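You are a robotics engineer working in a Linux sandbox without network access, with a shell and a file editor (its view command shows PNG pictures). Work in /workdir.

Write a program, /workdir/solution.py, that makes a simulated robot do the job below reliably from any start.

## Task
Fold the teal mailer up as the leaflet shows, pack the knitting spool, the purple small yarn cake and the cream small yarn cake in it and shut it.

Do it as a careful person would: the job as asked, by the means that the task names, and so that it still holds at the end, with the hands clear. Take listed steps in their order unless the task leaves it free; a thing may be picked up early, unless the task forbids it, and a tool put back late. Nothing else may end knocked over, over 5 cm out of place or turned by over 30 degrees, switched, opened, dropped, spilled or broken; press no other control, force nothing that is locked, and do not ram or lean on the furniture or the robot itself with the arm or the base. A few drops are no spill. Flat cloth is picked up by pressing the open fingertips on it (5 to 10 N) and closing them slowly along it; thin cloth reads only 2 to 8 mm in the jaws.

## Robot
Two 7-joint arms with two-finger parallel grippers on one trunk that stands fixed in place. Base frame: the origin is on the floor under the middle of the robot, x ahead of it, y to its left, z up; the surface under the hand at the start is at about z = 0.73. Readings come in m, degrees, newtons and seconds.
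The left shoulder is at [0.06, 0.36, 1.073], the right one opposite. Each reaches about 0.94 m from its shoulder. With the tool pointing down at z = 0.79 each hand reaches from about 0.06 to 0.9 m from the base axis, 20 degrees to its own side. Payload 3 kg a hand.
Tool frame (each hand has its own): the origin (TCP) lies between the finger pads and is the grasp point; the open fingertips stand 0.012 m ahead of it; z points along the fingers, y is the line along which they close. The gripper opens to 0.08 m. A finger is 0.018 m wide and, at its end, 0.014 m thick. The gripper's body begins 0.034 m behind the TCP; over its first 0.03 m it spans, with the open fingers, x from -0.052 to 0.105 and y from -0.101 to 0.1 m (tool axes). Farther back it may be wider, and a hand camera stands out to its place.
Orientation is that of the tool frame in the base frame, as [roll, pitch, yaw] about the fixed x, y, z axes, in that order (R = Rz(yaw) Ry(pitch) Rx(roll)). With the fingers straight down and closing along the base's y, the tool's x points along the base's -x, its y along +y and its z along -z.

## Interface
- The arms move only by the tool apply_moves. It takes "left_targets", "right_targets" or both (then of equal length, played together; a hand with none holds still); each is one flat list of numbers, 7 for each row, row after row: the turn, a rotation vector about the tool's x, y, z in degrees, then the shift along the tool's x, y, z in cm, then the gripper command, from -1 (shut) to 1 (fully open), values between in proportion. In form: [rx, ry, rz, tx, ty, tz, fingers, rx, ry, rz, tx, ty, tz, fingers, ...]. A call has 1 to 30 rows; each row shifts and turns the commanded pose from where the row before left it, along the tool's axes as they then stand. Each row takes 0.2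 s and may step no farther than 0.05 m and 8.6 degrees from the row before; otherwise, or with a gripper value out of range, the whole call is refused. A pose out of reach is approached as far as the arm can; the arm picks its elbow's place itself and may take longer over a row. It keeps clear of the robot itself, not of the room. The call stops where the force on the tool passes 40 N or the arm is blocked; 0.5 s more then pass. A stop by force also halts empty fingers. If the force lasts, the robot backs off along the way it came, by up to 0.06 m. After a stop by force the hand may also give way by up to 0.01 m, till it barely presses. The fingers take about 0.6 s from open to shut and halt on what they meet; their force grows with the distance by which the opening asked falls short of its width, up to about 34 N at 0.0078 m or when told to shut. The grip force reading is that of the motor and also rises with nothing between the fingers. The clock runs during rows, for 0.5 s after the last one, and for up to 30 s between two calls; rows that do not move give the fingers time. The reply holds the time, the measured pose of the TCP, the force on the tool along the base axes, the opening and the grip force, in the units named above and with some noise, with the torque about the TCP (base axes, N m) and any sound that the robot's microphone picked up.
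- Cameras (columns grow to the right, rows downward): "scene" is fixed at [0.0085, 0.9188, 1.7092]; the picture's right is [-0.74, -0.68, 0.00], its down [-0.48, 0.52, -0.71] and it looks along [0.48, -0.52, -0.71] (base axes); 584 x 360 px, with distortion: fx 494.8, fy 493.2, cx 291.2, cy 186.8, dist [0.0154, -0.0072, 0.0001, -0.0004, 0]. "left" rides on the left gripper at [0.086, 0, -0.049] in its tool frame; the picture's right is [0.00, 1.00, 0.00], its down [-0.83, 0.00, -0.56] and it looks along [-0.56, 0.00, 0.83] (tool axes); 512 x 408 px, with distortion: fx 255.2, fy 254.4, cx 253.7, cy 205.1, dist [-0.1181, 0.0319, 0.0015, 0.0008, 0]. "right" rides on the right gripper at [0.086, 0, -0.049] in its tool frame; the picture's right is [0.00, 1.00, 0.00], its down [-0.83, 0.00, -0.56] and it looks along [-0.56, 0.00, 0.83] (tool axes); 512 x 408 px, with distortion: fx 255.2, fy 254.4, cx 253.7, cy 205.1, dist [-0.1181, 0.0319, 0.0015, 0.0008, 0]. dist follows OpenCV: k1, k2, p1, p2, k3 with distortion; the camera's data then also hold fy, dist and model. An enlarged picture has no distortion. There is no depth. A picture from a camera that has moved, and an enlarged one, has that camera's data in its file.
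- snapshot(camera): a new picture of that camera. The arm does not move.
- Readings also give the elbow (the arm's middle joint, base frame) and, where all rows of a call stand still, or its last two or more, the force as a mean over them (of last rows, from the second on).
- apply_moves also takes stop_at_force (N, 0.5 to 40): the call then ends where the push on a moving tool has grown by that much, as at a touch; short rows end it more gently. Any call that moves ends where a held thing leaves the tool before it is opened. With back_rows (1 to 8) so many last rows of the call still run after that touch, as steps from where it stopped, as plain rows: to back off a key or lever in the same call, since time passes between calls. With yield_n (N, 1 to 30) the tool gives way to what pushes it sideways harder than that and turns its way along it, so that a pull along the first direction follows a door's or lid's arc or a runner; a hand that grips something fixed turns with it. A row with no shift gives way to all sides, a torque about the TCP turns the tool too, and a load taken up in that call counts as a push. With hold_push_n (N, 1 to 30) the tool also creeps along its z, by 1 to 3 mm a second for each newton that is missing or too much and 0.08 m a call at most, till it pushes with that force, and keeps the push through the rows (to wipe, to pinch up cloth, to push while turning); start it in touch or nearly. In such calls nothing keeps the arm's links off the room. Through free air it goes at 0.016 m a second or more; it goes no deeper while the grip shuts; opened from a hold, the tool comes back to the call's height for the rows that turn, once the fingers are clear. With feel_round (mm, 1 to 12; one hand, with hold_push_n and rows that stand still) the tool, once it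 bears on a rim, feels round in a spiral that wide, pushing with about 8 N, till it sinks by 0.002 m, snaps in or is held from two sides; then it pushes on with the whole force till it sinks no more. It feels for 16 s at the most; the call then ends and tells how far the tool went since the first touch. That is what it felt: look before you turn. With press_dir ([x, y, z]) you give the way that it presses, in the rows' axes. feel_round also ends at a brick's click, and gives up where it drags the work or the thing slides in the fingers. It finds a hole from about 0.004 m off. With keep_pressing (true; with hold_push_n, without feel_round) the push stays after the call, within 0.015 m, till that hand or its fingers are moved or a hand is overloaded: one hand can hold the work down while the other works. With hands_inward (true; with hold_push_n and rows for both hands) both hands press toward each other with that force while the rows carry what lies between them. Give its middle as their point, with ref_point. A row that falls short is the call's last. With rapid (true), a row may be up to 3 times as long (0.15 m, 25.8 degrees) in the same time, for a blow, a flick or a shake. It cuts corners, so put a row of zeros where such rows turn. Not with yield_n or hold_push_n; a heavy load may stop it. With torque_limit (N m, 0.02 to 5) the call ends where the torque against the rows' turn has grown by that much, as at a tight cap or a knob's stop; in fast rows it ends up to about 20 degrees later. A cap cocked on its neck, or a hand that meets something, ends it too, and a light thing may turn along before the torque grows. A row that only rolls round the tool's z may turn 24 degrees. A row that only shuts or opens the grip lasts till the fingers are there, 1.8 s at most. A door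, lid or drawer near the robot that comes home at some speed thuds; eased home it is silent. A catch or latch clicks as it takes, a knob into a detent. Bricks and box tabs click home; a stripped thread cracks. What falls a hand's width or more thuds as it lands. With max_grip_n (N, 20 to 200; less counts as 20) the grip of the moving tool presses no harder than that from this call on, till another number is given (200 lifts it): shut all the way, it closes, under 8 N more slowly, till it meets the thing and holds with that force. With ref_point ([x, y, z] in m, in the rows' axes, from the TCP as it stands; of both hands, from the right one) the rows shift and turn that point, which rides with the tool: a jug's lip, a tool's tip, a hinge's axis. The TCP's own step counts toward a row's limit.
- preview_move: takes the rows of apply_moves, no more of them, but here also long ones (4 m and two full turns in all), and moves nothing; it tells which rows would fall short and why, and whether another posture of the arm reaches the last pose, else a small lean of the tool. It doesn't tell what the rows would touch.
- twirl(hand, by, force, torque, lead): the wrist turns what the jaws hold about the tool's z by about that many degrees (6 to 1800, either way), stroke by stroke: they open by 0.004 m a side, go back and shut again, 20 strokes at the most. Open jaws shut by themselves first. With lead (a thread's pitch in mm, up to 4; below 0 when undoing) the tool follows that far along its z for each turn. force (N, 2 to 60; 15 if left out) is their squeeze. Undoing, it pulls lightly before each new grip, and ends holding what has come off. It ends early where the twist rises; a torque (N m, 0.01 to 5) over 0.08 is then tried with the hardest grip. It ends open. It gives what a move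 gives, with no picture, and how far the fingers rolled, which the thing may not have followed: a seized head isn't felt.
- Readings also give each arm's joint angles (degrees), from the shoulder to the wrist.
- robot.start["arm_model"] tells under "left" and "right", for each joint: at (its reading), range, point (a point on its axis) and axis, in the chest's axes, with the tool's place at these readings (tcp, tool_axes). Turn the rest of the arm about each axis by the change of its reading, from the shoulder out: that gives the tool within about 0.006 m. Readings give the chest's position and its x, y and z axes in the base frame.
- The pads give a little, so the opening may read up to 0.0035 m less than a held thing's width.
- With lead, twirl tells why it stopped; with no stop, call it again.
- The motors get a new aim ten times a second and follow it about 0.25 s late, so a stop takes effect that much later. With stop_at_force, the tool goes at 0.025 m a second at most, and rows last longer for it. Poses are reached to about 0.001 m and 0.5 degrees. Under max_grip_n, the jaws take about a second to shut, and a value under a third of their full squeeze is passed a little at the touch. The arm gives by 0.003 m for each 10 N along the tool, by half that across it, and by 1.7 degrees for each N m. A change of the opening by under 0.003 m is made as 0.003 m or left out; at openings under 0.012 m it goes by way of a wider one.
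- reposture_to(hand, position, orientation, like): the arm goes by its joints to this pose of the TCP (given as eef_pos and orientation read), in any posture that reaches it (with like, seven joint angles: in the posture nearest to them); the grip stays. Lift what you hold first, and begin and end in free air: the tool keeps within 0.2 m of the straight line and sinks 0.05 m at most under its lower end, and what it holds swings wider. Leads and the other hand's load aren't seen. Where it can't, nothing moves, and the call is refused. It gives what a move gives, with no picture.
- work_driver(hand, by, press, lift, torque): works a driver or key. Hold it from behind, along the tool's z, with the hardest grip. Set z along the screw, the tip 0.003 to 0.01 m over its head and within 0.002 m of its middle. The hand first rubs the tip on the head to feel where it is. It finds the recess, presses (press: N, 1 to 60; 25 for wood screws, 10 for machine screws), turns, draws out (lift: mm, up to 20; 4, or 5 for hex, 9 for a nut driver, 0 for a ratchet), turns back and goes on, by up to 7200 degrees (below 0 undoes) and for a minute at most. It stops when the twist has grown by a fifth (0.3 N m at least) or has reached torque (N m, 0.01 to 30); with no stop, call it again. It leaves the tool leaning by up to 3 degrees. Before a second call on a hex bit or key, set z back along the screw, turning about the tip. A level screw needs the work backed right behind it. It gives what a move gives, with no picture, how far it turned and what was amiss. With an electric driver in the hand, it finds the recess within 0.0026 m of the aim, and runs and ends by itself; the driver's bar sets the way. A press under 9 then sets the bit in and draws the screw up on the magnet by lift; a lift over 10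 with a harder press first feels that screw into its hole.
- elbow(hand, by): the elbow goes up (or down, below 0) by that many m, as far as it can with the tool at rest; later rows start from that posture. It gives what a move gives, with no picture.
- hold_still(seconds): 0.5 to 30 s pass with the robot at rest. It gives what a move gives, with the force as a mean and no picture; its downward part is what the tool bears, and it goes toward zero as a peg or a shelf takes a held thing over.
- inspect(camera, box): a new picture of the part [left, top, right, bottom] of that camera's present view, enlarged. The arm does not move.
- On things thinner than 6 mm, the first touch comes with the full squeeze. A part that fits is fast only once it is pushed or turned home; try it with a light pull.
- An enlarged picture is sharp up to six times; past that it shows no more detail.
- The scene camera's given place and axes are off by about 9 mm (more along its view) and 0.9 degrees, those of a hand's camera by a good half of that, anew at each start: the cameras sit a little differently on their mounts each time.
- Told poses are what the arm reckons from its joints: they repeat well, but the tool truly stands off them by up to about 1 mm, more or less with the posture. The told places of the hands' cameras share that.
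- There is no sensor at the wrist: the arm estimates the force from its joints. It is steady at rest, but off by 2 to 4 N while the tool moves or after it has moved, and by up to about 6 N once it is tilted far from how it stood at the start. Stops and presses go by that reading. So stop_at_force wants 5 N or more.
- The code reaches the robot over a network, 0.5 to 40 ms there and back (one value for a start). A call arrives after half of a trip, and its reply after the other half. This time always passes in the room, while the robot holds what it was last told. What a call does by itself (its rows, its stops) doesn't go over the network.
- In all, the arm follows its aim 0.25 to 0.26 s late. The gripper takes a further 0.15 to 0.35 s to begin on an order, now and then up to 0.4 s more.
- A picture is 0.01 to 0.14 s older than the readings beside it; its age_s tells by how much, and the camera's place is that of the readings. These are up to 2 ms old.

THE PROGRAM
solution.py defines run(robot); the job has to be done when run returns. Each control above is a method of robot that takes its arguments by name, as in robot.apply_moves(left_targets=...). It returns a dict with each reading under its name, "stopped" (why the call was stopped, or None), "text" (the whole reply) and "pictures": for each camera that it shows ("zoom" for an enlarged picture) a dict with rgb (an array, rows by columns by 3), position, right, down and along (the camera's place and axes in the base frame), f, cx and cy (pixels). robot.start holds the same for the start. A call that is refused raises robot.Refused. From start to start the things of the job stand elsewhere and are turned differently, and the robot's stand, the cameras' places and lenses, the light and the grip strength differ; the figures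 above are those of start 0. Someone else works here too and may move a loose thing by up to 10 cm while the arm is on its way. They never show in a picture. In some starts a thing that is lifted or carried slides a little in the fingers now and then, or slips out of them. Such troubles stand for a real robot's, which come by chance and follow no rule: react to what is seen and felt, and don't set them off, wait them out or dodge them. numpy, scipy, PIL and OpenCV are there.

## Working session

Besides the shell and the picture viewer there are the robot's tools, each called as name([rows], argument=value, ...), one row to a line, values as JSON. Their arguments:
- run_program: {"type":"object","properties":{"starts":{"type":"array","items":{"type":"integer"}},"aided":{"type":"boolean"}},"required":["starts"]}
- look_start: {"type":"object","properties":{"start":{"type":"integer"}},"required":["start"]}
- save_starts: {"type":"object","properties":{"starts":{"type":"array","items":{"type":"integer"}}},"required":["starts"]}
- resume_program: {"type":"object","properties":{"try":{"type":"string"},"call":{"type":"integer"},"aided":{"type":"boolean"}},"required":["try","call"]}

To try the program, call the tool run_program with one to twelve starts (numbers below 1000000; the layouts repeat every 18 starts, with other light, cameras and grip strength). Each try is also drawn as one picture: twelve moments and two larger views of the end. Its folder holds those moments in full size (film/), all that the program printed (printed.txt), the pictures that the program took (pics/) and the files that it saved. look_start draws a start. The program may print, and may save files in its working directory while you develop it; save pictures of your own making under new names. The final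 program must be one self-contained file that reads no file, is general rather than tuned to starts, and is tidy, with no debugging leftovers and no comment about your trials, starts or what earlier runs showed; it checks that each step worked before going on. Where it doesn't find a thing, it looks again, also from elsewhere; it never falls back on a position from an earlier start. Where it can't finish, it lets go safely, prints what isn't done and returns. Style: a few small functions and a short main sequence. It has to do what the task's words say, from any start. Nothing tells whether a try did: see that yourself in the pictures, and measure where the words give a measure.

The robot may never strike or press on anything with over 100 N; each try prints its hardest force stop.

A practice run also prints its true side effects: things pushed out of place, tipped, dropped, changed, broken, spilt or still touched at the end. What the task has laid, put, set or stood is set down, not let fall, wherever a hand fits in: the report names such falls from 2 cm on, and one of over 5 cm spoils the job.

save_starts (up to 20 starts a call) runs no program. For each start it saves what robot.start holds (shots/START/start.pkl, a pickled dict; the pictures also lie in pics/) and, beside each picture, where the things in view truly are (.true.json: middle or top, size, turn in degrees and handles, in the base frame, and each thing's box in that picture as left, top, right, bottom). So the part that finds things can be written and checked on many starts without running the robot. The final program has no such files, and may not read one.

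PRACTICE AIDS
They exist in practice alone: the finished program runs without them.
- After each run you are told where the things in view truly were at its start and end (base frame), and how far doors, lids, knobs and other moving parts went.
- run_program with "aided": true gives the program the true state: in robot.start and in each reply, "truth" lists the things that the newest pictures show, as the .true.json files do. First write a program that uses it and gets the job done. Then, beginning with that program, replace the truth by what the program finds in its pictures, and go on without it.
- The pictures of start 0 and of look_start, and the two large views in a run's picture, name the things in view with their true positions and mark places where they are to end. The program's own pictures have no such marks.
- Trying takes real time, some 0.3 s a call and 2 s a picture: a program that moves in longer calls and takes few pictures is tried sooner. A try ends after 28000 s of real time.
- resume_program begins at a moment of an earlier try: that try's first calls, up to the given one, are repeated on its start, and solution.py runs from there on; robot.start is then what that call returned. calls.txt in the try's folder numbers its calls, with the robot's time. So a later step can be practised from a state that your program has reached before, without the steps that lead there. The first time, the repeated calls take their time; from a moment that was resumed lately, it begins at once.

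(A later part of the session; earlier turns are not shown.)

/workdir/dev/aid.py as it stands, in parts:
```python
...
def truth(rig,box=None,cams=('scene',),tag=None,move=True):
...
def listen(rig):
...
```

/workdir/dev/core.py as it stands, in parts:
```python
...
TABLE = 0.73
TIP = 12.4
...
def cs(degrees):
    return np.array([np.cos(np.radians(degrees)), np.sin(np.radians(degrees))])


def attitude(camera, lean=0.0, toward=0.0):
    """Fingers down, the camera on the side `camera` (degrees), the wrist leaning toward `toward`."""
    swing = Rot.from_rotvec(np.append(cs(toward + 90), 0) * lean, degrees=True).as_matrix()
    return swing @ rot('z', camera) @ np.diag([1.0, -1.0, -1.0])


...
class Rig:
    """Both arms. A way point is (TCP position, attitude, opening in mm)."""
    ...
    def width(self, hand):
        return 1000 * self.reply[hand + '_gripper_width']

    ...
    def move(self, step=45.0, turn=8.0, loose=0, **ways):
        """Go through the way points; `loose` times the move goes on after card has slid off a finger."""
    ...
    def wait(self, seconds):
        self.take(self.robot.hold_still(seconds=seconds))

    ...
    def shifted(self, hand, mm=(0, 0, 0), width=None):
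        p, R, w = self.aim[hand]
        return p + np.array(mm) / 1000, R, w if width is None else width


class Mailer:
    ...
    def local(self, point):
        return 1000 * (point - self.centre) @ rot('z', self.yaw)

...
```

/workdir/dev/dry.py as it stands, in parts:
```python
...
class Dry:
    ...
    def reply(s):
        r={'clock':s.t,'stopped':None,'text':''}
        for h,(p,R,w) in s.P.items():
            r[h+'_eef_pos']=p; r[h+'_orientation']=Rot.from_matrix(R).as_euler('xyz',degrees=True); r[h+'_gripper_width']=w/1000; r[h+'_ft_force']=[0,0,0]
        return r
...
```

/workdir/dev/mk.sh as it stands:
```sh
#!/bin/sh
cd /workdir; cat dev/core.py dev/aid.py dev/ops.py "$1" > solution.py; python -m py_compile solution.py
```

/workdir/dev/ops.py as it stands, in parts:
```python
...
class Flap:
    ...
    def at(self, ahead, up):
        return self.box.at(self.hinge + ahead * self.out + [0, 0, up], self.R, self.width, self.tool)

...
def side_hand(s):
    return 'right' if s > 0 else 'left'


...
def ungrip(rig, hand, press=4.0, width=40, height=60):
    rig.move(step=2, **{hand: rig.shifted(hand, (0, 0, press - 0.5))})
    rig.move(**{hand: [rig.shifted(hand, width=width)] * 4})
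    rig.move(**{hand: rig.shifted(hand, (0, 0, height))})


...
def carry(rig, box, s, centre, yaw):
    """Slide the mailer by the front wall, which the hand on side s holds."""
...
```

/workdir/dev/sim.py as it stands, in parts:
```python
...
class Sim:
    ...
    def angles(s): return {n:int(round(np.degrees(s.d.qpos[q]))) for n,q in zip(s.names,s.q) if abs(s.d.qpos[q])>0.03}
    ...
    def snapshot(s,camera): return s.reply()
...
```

View /workdir/v/a.png

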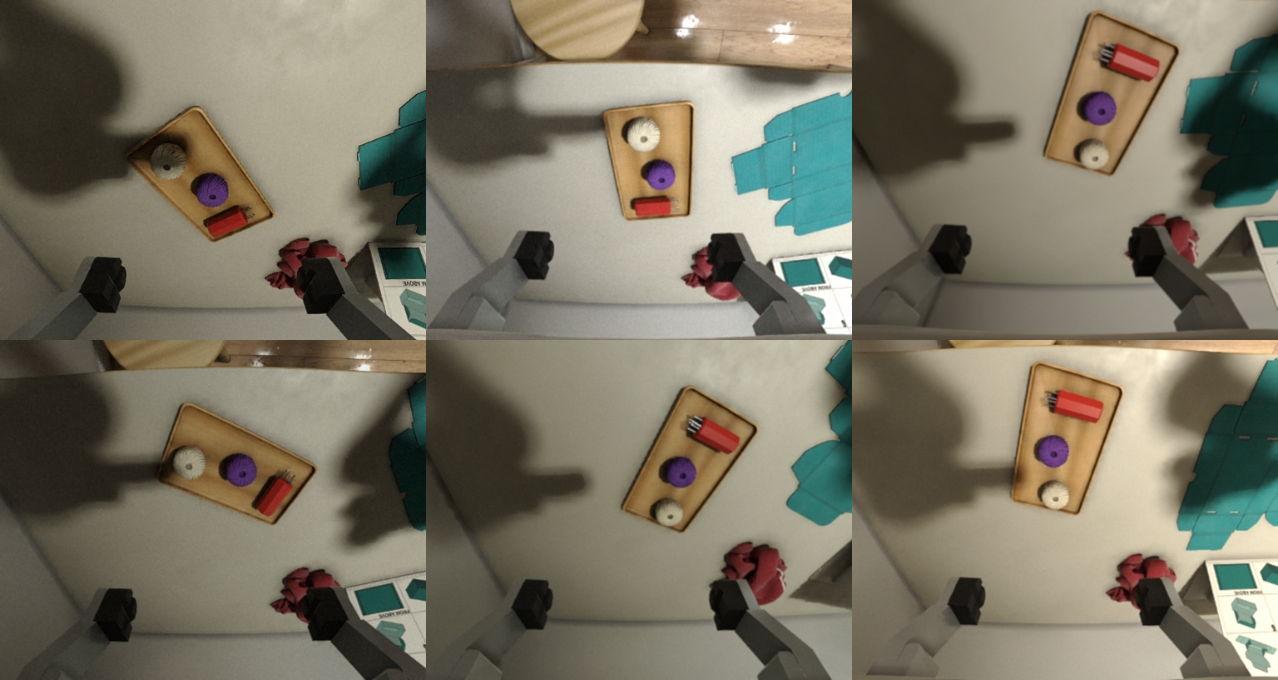

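```bash
cd /workdir; grep -n " 33[56]\.[0-9] " runs/035_start0/calls.txt; cat >> dev/ops.py <<'E'


def pick(rig, centre, heading, opening, height, lean):
    R = attitude(heading, lean, heading)
    def way(z, w): return np.array([*centre, TABLE + z / 1000]) - R[:, 2] * TIP / 1000, R, w
    rig.move(right=way(height + 90, opening))
    rig.move(step=25, right=way(height, opening))
    rig.move(right=[way(height, 0)] * 6, max_grip_n=20)
    print('grip', rig.width('right'), rig.reply['right_grasp_force'])
    rig.move(step=25, right=way(height + 110, 0))


def put(rig, box, spot, height, lean, turn, shove):
    R = attitude(turn - 90, lean, turn - 90)
    def way(du, z, w): return box.at([spot[0] + du, spot[1], z], R, w)
    wide = rig.width('right')
    rig.move(right=[box.at([spot[0], -25, 135], R, 0), way(0, 75, 0)])
    log('over')
    rig.move(step=10, right=way(0, height, 0))
    log('down')
    rig.move(right=[way(0, height, wide + 7)] * 3)
    rig.move(step=20, right=way(0, 62, wide + 7))
    if shove:
        back = -np.sign(shove) * (wide / 2 + 14)
        rig.move(step=15, right=[way(back - np.sign(shove) * 8, 62, 0)] * 3 + [way(back - np.sign(shove) * 8, height, 0)])
        rig.move(step=5, right=[way(back + shove, height, 0), way(back + shove * 0.7, height, 0)])
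        rig.move(right=way(back + shove * 0.7, 70, 0))
    rig.move(right=box.at([spot[0], -25, 135], R, 60))
E
cat > dev/r1.py <<'E'
def run(robot):
    global log
    rig=Rig(robot); listen(rig); B=box=truth(rig,tag='start')
    def stuff(cams=('scene','right')):
        out=[]
        for c in cams:
            t=robot.snapshot(camera=c)['truth']; t=t['things'] if isinstance(t,dict) else t
            out+=[e for e in t if ('cake' in e['name'] or 'spool' in e['name']) and e['centre'] not in [o['centre'] for o in out]]
        return out
    def log(tag,move=False):
        truth(rig,B,tag=tag,move=move); print('     ',*[(e['name'][-5:],B.local(np.array(e['centre'])).round(),round(e['yaw']-B.yaw),e['tilt']) for e in stuff() if e['centre'][1]>0.02])
    rig.aim['left']=rig.shifted('left',width=0)
    rig.move(right=[B.at([110,0,160],attitude(-90),80),(np.array([0.55,-0.2,0.98]),attitude(180),80)])
    carry(rig,B,-1,(0.465,0.14),-90); ungrip(rig,'left',press=3)
    rig.move(left=B.at([-260,-40,200],attitude(180),80)); log('carried',True)
    pick(rig,(0.736,-0.217),124,50,16,0); put(rig,B,(38,0),14,0,0,20.5); log('spool',True)
    pick(rig,(0.661,-0.253),124,70,26,20); put(rig,B,(-29,26),24,20,0,-19); log('purple',True)
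    pick(rig,(0.604,-0.321),180,70,26,20); put(rig,B,(-5.5,-16),24,20,12,0); log('cream',True)
E
dev/mk.sh dev/r1.py
```

```text
270:270 335.0 s apply_moves
271:271 335.9 s apply_moves
272:272 335.9 s snapshot
273:273 335.9 s snapshot
274:274 336.9 s apply_moves
```

```bash
cd /workdir; python - <<'E'
s=open('dev/ops.py').read()
s=s.replace("rig.move(right=[box.at([spot[0], -25, 135], R, 0), way(0, 75, 0)])","rig.move(right=[box.at([u, -25, 135], R, 0) for u in (270, spot[0])] + [way(0, 90, 0)])")
s=s.replace("rig.move(right=box.at([spot[0], -25, 135], R, 60))","rig.move(right=[box.at([u, -25, 135], R, 60) for u in (spot[0], 270)])")
open('dev/ops.py','w').write(s)
E
dev/mk.sh dev/r1.py
```

```text
(no output)
```

resume_program(try="runs/035_start0", call=271, aided=true)

```text
start 0: the program ran to its end; ended at 419 s after 72 calls; force stops 0; side effects: kit yarn was dropped, not set down; kit yarn was dropped, not set down; small yarn cake was let fall 10 cm into its place; small yarn cake was let fall 8 cm into its place; picture: runs/036_start0/film.png
truly, at the start (base frame, m): teal mailer middle [0.548, 0.198, 0.731], turned -66.0 degrees; knitting spool middle [0.736, -0.217, 0.751], turned 124.0 degrees; teal mailer inside top [0.552, 0.2, 0.733], turned -66.0 degrees; small yarn cake middle [0.661, -0.253, 0.753], turned -56.0 degrees; small yarn cake middle [0.604, -0.321, 0.753], turned -16.0 degrees; wooden tray middle [0.668, -0.263, 0.737], turned 124.0 degrees; teal mailer back wall middle [0.625, 0.233, 0.731], turned to -0.0 degrees (shut 90.0, open 0.0); teal mailer lid middle [0.7, 0.266, 0.731], turned to -0.0 degrees (shut 90.0, open 0.0); teal mailer left back ear middle [0.577, 0.337, 0.731], turned to 0.0 degrees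 (shut 90.0, open 0.0); teal mailer left lid wing middle [0.66, 0.36, 0.731], turned to 0.0 degrees (shut 90.0, open 0.0); teal mailer left outer wall middle [0.499, 0.309, 0.731], turned to -0.0 degrees (shut 90.0, open 0.0); teal mailer right back ear middle [0.67, 0.127, 0.731], turned to 0.0 degrees (shut 90.0, open 0.0); teal mailer right lid wing middle [0.743, 0.173, 0.731], turned to 0.0 degrees (shut 90.0, open 0.0); teal mailer left wall top middle [0.486, 0.337, 0.731], turned to 0.0 degrees (shut 90.0, open 0.0); teal mailer tuck flap middle [0.772, 0.298, 0.731], turned to -0.0 degrees (shut 90.0, open 0.0); teal mailer right outer wall middle [0.597, 0.088, 0.731], turned to -0.0 degrees (shut 90.0, open 0.0)
truly, at the end (base frame, m): teal mailer middle [0.471, 0.146, 0.731], turned -90.0 degrees; knitting spool middle [0.47, 0.085, 0.75], turned 177.0 degrees; teal mailer inside top [0.475, 0.146, 0.733], turned -90.0 degrees; small yarn cake middle [0.494, 0.127, 0.76], turned 119.0 degrees; small yarn cake middle [0.443, 0.155, 0.752], turned -2.0 degrees; teal mailer right lid wing middle [0.543, 0.043, 0.84], turned to 1.1 degrees (shut 90.0, open 0.0); teal mailer right wall top middle [0.47, 0.056, 0.787], turned to 89.7 degrees (shut 90.0, open 0.0); teal mailer right outer wall middle [0.47, 0.052, 0.759], turned to 89.5 degrees (shut 90.0, open 0.0); teal mailer right inner wall middle [0.47, 0.06, 0.76], turned to 89.6 degrees (shut 90.0, open 0.0); teal mailer left wall top middle [0.471, 0.236, 0.787], turned to 89.5 degrees (shut 90.0, open 0.0); teal mailer left front ear middle [0.44, 0.236, 0.758], turned to 89.5 degrees (shut 90.0, open 0.0); teal mailer left outer wall middle [0.471, 0.24, 0.759], turned to 89.5 degrees (shut 90.0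, open 0.0); teal mailer left inner wall middle [0.471, 0.232, 0.76], turned to 89.7 degrees (shut 90.0, open 0.0); teal mailer lid middle [0.544, 0.145, 0.839], turned to -16.5 degrees (shut 90.0, open 0.0); teal mailer tuck flap middle [0.568, 0.145, 0.914], turned to -1.3 degrees (shut 90.0, open 0.0); teal mailer front wall middle [0.414, 0.146, 0.759], turned to 90.0 degrees (shut 90.0, open 0.0)
truly, parts that move: teal mailer back wall turns from 90 (shut) to 0 (open) degrees: -0 at the start, -0 to 89.4 on the way, 89.4 at the end; teal mailer lid turns from 90 (shut) to 0 (open) degrees: -0 at the start, -16.5 to -0 on the way, -16.5 at the end; teal mailer left back ear turns from 90 (shut) to 0 (open) degrees: 0 at the start, 0 to 0 on the way, 0 at the end; teal mailer left lid wing turns from 90 (shut) to 0 (open) degrees: 0 at the start, 0 to 0.8 on the way, 0.8 at the end; teal mailer left outer wall turns from 90 (shut) to 0 (open) degrees: -0 at the start, -0 to 89.5 on the way, 89.5 at the end; teal mailer right back ear turns from 90 (shut) to 0 (open) degrees: 0 at the start, 0 to 90.1 on the way, 89.5 at the end; teal mailer right lid wing turns from 90 (shut) to 0 (open) degrees: 0 at the start, 0 to 1.1 on the way, 1.1 at the end; teal mailer left wall top turns from 90 (shut) to 0 (open) degrees: 0 at the start, 0 to 89.6 on the way, 89.5 at the end
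>> start t 335.9 ([0.464, 0.261, 0.732], -90.0, 0) bw=89.2 fw=90.0 lfe=89.5 liw=89.7 low=89.5 lwt=89.5 lid=-16.4 rbe=89.5 rfe=89.5 row=89.5 rwt=89.7 tf=-1.3 F [-2.5  0.3 -0.5] [-0.5  0.7  0.8] w 2.9 24.2
>> carried t 349.0 ([0.465, 0.14, 0.731], -90.0, 0) riw=89.6 F [-1.1 -1.3  0.4] [ 0.4  1.2 -1. ] w 79.9 79.9
     
grip 33.5 19.4
>> over t 362.0 ([0.465, 0.14, 0.731], -90.0, 0) rlw=1.1 F [-2.6 -0.7 -0.5] [-0.3  0.3 -0.3] w 79.9 33.5
      ('spool', array([38., -1., 94.]), 270, 1)
>> down t 364.2 ([0.465, 0.14, 0.731], -90.0, 0)  F [-2.4 -1.3 -0.7] [-0.8  0.1  4.5] w 79.9 33.5
      ('spool', array([38., -0., 20.]), 270, 1)
>> spool t 374.8 ([0.465, 0.14, 0.731], -90.0, 0)  F [-1.   0.6 -0.2] [-0.4  0.8  0.4] w 79.9 60.3
      ('spool', array([58., -0., 20.]), 270, 0)
grip 32.800000000000004 15.8
>> over t 387.1 ([0.465, 0.14, 0.731], -90.0, 0)  F [-1.6 -0.6  0.4] [-0.5  1.3 -0.4] w 79.9 30.7
      ('spool', array([58., -0., 20.]), 270, 0) (' cake', array([-29.,  26.,  87.]), 90, 0)
>> down t 389.1 ([0.465, 0.14, 0.731], -90.0, 0)  F [-0.9  1.5 -0.7] [ 0.7 -0.4  3.3] w 79.9 30.7
      ('spool', array([58., -0., 20.]), 270, 0) (' cake', array([-29.,  27.,  22.]), 90, 0)
>> purple t 399.4 ([0.467, 0.146, 0.731], -90.0, 0)  F [-1.2 -0.8 -0.5] [-1.   0.  -0.3] w 79.9 60.3
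      ('spool', array([59., -0., 20.]), -89, 0) (' cake', array([15., 27., 30.]), 211, 137)
grip 30.900000000000002 18.4
>> over t 411.3 ([0.467, 0.146, 0.731], -90.0, 0)  F [-1.7  0.7 -1.2] [0.8 0.5 0.4] w 79.9 30.9
      ('spool', array([59., -0., 20.]), -89, 0) (' cake', array([15., 27., 30.]), 211, 137) (' cake', array([ -5., -14.,  86.]), 85, 0)
>> down t 413.3 ([0.469, 0.146, 0.731], -90.0, 0)  F [-2.9  1.1 -1.7] [ 0.5 -0.2  4.5] w 79.9 30.9
      ('spool', array([61.,  2., 20.]), 268, 0) (' cake', array([21., 30., 30.]), 191, 136) (' cake', array([ -6., -14.,  22.]), 85, 0)
>> cream t 418.6 ([0.471, 0.146, 0.731], -90.6, 0)  F [-1.4 -0.8 -1.5] [-1.8  0.4  0.1] w 79.9 60.3
      ('spool', array([61., -0., 20.]), 268, 0) (' cake', array([19., 23., 30.]), 210, 139) (' cake', array([ -9., -28.,  22.]), 89, 0)
```

```bash
cd /workdir; grep -n " 349\.[0-9] " runs/036_start0/calls.txt; python - <<'E'
s=open('dev/ops.py').read()
a=s.index('def pick(')
s=s[:a]+'''def pick(rig, centre, heading, opening, hold, height, lean):
    R = attitude(heading, lean, heading)
    def way(z, w): return np.array([*centre, TABLE + z / 1000]) - R[:, 2] * TIP / 1000, R, w
    rig.move(right=way(height + 90, opening))
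    rig.move(step=25, right=way(height, opening))
    rig.move(right=[way(height, hold)] * 6, max_grip_n=20)
    print('grip', rig.width('right'), rig.reply['right_grasp_force'])
    rig.move(step=25, right=way(height + 110, hold))


def put(rig, box, spot, wide, height, lean, turn, shove):
    R, hold = attitude(turn - 90, lean, turn - 90), rig.aim['right'][2]
    def way(du, z, w): return box.at([spot[0] + du, spot[1], z], R, w)
    rig.move(right=[box.at([u, -25, 135], R, hold) for u in (270, spot[0])] + [way(0, 90, hold)])
    rig.move(step=10, right=way(0, height, hold))
    log('down')
    rig.move(right=[way(0, height, wide + 6)] * 4)
    rig.move(step=20, right=way(0, 62, wide + 6))
    if shove:
        back = -np.sign(shove) * (wide / 2 + 14)
        rig.move(step=15, right=[way(back - np.sign(shove) * 8, 62, 0)] * 3 + [way(back - np.sign(shove) * 8, height, 0)])
        rig.move(step=5, right=[way(back + shove, height, 0), way(back + shove * 0.7, height, 0)])
        rig.move(right=way(back + shove * 0.7, 70, 0))
    rig.move(right=[box.at([u, -25, 135], R, 60) for u in (spot[0], 270)])


class LidFlap:
    """A wing (s = 1 right, -1 left) or the tuck (s = 0) of the standing lid, and the hand that folds it."""

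    def __init__(self, box, s, slope):
        c, n = cs(slope)
        along, self.normal, self.box = np.array([0, c, n]), np.array([0, -n, c]), box
        self.hand = side_hand(s)
        if s:
            self.out, self.length, self.lead = np.array([s, 0, 0]), 45.0, -6
            self.crease = np.array([s * 81.9, 57, 56.3]) + 72 * along
            x, z = np.array([[0.208, -0.978], [-0.978, -0.208]]) @ [self.out, along]
        else:
            self.out, self.length, self.lead = along, 48.8, 0
            self.crease = np.array([0, 57, 56.3]) + 109.7 * along
            x, z = np.array([-1, 0, 0]), -along
        x, z = x / np.linalg.norm(x), z / np.linalg.norm(z)
        self.R = np.column_stack([x, np.cross(z, x), z])
        self.front = np.sign(self.R[:, 1] @ self.normal)

    def point(self, out, ahead):
        return self.crease + out * self.out + ahead * self.normal

    def pinch(self, angle, reach, width, push=0.0):
        spin = Rot.from_rotvec(np.cross(self.out, self.normal) * angle, degrees=True).as_matrix()
        return self.box.at(self.point(*(reach * cs(angle) - [push, 0])), spin @ self.R, width)

    def edge(self, angle, push):
        """The end of the front finger on the flap's edge, and past a right angle its corner on the flap."""
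        width, (c, s) = self.length - 4, cs(angle)
        spot = (self.length * c, self.length * s - 9) if angle < 90 else (self.length - 9) * cs(angle)
        return self.box.at(self.point(spot[0] + 1.3 * s - push, spot[1]), self.R, width, (self.lead, self.front * width / 2, TIP))

    def squeeze(self, depth, width):
        return self.box.at(self.point(-depth, width / 2 - 1.3), self.R, width, (self.lead, 0, TIP))


def crease(rig, flaps, push, depth, width, seconds):
    def go(way, **options): rig.move(loose=4, **{f.hand: way(f) for f in flaps}, **options)
    go(lambda f: f.pinch(0, 110, 40))
    go(lambda f: f.pinch(0, 20, 40), step=20)
    log('around')
    go(lambda f: [f.pinch(0, 20, 0)] * 5)
    go(lambda f: [f.pinch(a, 20, 0, push) for a in range(0, 57, 7)])
    log('bent')
    go(lambda f: [f.pinch(a, 20, 0) for a in (48, 41, 34, 28)] + [f.pinch(28, 20, 40)] * 4 + [f.pinch(26, 65, 40)])
    log('let go')
    go(lambda f: f.edge(27, -12))
    go(lambda f: [f.edge(27, 0)] + [f.edge(a, 1 + push) for a in range(27, 118, 6)], step=6)
    log('pushed')
    go(lambda f: [f.squeeze(d, w) for d, w in np.linspace((20, f.length - 7), (depth, width), 6)] + [f.squeeze(depth, width)] * 3)
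    rig.wait(seconds)
    log('squeezed')
    go(lambda f: [f.squeeze(depth, f.length)] * 3 + [f.squeeze(15, f.length + 10), f.squeeze(-15, f.length + 10), f.squeeze(-70, f.length + 10)], step=15)
    log('done', True)
'''
open('dev/ops.py','w').write(s)
s=open('dev/r1.py').read()
a=s.index("    rig.aim['left']")
s=s[:a]+'''    pick(rig,(0.736,-0.217),124,50,0,16,0); put(rig,B,(38,0),34,15,0,0,20.5); log('spool',True)
    pick(rig,(0.661,-0.253),124,70,42,26,20); put(rig,B,(-29,26),54,25,20,0,-19); log('purple',True)
    pick(rig,(0.604,-0.321),180,70,42,26,20); put(rig,B,(-5.5,-16),54,25,20,12,0); log('cream',True)
    def log(tag,move=False): truth(rig,B,cams=('scene','left','right'),tag=tag,move=move)
    A=B.angles['back wall']+B.angles['lid']
    crease(rig,[LidFlap(B,1,A),LidFlap(B,-1,A)],0,33,20,3)
    rig.move(right=B.at([270,-25,180],attitude(-90),80),left=B.at([-200,60,300],attitude(180),80))
    A=B.angles['back wall']+B.angles['lid']
    crease(rig,[LidFlap(B,0,A)],2.5,38,0,5)
'''
open('dev/r1.py','w').write(s)
E
dev/mk.sh dev/r1.py
```

```text
280:280 349.0 s apply_moves
281:281 349.0 s snapshot
282:282 349.1 s snapshot
283:283 349.1 s snapshot
```

```bash
cd /workdir && ls && ls dev && cat dev/core.py && cat dev/aid.py
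```

```text
__pycache__
dev
pics
runs
shots
solution.py
start0
v
aid.py
core.py
dry.py
e1.py
e10.py
e2.py
e3.py
e4.py
e5.py
e6.py
e7.py
e8.py
e9.py
e9b.py
geo.py
layouts.py
lib0.py
mk.sh
ops.py
r1.py
rect.py
sim.py
t0.py
t1.py
t2.py
t3.py
import re

import numpy as np
import cv2
from scipy.spatial.transform import Rotation as Rot

HANDS = ('left', 'right')
TABLE = 0.73
TIP = 12.4


class Trouble(Exception):
    pass


def rot(axis, degrees):
    return Rot.from_euler(axis, degrees, degrees=True).as_matrix()


def cs(degrees):
    return np.array([np.cos(np.radians(degrees)), np.sin(np.radians(degrees))])


def attitude(camera, lean=0.0, toward=0.0):
    """Fingers down, the camera on the side `camera` (degrees), the wrist leaning toward `toward`."""
    swing = Rot.from_rotvec(np.append(cs(toward + 90), 0) * lean, degrees=True).as_matrix()
    return swing @ rot('z', camera) @ np.diag([1.0, -1.0, -1.0])


def split(hand, R):
    """An attitude as lean vector and heading, the heading within the wrist's range."""
    axis = np.cross([0, 0, -1], R[:, 2])
    swing = axis / max(np.linalg.norm(axis), 1e-12) * np.degrees(np.arctan2(np.linalg.norm(axis), -R[2, 2]))
    x = Rot.from_rotvec(-swing, degrees=True).apply(R[:, 0])
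    low = -60 if hand == 'left' else 60
    return np.append(swing[:2], (np.degrees(np.arctan2(x[1], x[0])) - low) % 360 + low)


def join(a):
    return Rot.from_rotvec([a[0], a[1], 0], degrees=True).as_matrix() @ attitude(a[2])


class Rig:
    """Both arms. A way point is (TCP position, attitude, opening in mm)."""

    def __init__(self, robot):
        self.robot, self.reply, self.clicks = robot, robot.start, 0
        self.aim = {h: (self.pos(h), self.att(h), min(self.width(h), 80)) for h in HANDS}

    def pos(self, hand):
        return np.array(self.reply[hand + '_eef_pos'])

    def att(self, hand):
        return Rot.from_euler('xyz', self.reply[hand + '_orientation'], degrees=True).as_matrix()

    def width(self, hand):
        return 1000 * self.reply[hand + '_gripper_width']

    def force(self, hand):
        return np.array(self.reply[hand + '_ft_force'])

    def take(self, reply):
        self.reply = reply
        self.clicks += sum(line.count('click') for line in reply['text'].split('\n') if line.startswith('heard'))

    def plan(self, ways, step, turn):
        """For each hand the way points cut into rows, and for each row the leg that it is on."""
        ways = {h: [self.aim[h]] + w for h, w in ways.items()}
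        rows, legs = {h: [] for h in ways}, []
        for i in range(len(next(iter(ways.values()))) - 1):
            ends = {h: [np.r_[1000 * p, split(h, R), w] for p, R, w in ways[h][i:i + 2]] for h in ways}
            n = max(max(np.linalg.norm((b - a)[:3]) / step, np.linalg.norm((b - a)[3:6]) / turn)
                    for a, b in ends.values())
            n = max(1, int(np.ceil(n - 1e-6)))
            legs += [i] * n
            for h, (a, b) in ends.items():
                for k in range(n):
                    p, q = a + (b - a) * k / n, a + (b - a) * (k + 1) / n
                    R = join(p[3:6])
                    spin = Rot.from_matrix(R.T @ join(q[3:6])).as_rotvec(degrees=True)
                    rows[h].append([*spin, *(R.T @ (q - p)[:3] / 10), np.clip(q[6] / 40 - 1, -1, 1)])
        return rows, legs

    def move(self, step=45.0, turn=8.0, loose=0, **ways):
        """Go through the way points; `loose` times the move goes on after card has slid off a finger."""
        options = {k: ways.pop(k) for k in list(ways) if k not in HANDS}
        ways = {h: w if isinstance(w, list) else [w] for h, w in ways.items()}
        ways = {h: w + w[-1:] * (max(map(len, ways.values())) - len(w)) for h, w in ways.items()}
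        rows, legs = self.plan(ways, step, turn)
        for k in range(0, len(legs), 30):
            self.take(self.robot.apply_moves(
                **{h + '_targets': np.ravel(r[k:k + 30]).tolist() for h, r in rows.items()}, **options))
            short = [line for line in self.reply['text'].split('\n') if 'out of reach' in line]
            why = self.reply['stopped'] or (short and short[0])
            if why:
                row = re.search(r'row (\d+)', why)
                row = min(k + int(row[1]) - 1 if row else k, len(legs) - 1)
                for h in ways:
                    self.aim[h] = (self.pos(h), self.att(h), 40 * (rows[h][row][6] + 1))
                if loose and 'left the tool' in why:
                    return self.move(step, turn, loose - 1, **{h: w[legs[row]:] for h, w in ways.items()}, **options)
                raise Trouble(why)
        for h in ways:
            self.aim[h] = ways[h][-1]

    def wait(self, seconds):
        self.take(self.robot.hold_still(seconds=seconds))

    def press(self, hand, newtons, free):
        """Go down or up till the hand bears on what is under it with that force."""
        for _ in range(4):
            missing = newtons - (self.force(hand)[2] - free)
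            if abs(missing) < 2.5:
                break
            self.move(step=3, loose=3, **{hand: self.shifted(hand, (0, 0, -np.clip(missing / 3.5, -4, 4)))})

    def shifted(self, hand, mm=(0, 0, 0), width=None):
        p, R, w = self.aim[hand]
        return p + np.array(mm) / 1000, R, w if width is None else width


class Mailer:
    """The mailer's place and fold angles. Its frame: u to its right, v toward the lid, z up; mm."""

    def __init__(self, centre, yaw):
        self.centre, self.yaw, self.angles = np.array([centre[0], centre[1], TABLE]), yaw, {}

    def world(self, point):
        return self.centre + np.asarray(point, float) @ rot('z', self.yaw).T / 1000

    def local(self, point):
        return 1000 * (point - self.centre) @ rot('z', self.yaw)

    def at(self, point, R, width, tool=(0, 0, TIP)):
        """The way point that puts the tool's point `tool` at `point`."""
        R = rot('z', self.yaw) @ R
        return self.world(point) - R @ np.array(tool) / 1000, R, width
SEEN={}
np.set_printoptions(precision=1, suppress=True, linewidth=200)
def things(r):
    t=r.get('truth'); t=t['things'] if isinstance(t,dict) else t
    return {e['name']:e for e in t}
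def truth(rig,box=None,cams=('scene',),tag=None,move=True):
    T={}
    for c in cams: T.update(things(rig.robot.snapshot(camera=c)))
    m=T.get('teal mailer')
    if box is None: box=Mailer(m['centre'],m['yaw'])
    if m and move:
        box.centre[:2]=m['centre'][:2]; box.yaw=m['yaw']
        for n in ('right outer wall','left outer wall'):
            ax=T.get('teal mailer '+n,{}).get('axis')
            if ax and abs(np.hypot(*ax[:2])-1)<0.01:
                a=np.degrees(np.arctan2(ax[1],ax[0]))+(90 if n[0]=='r' else -90)
                d=(a-box.yaw+180)%360-180
                if abs(d)<0.8: box.yaw+=d; break
    A={k[12:]:e['now'] for k,e in T.items() if 'now' in e}; box.angles.update(A)
    if tag is not None:
        sh=lambda k:''.join(w[0] for w in k.split()) if k!='lid' else k
        A={k:v for k,v in A.items() if abs(v-SEEN.get(k,0))>0.9}; SEEN.update(A)
        print('>>',tag,'t',rig.reply['clock'],m and (np.round(m['centre'],4).tolist(),round(float(box.yaw if move else m['yaw']),1),m['tilt']),' '.join(f'{sh(k)}={v}' for k,v in sorted(A.items())),
              'F',*[np.round(rig.force(h)@rot('z',box.yaw),1) for h in HANDS],'w',*[round(rig.width(h),1) for h in HANDS])
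    return box
def err(rig,box,h): return (1000*(rig.pos(h)-rig.aim[h][0]))@rot('z',box.yaw)
def listen(rig):
    inner=rig.robot.apply_moves
    class Tap:
        def __init__(s,r): s.r=r
        def __getattr__(s,k): return getattr(s.r,k)
        def apply_moves(s,**k):
            r=inner(**k)
            for line in r['text'].split('\n'):
                if any(w in line.lower() for w in('sound','click','thud','heard','micro')): print('   ~~',r['clock'],line[:160])
            return r
    rig.robot=Tap(rig.robot)
def insist(rig,**k):
    for _ in range(4):
        try: return rig.move(**k)
        except Trouble as e:
            print('   !!',str(e)[:90])
            if 'left the tool' not in str(e): raise
```

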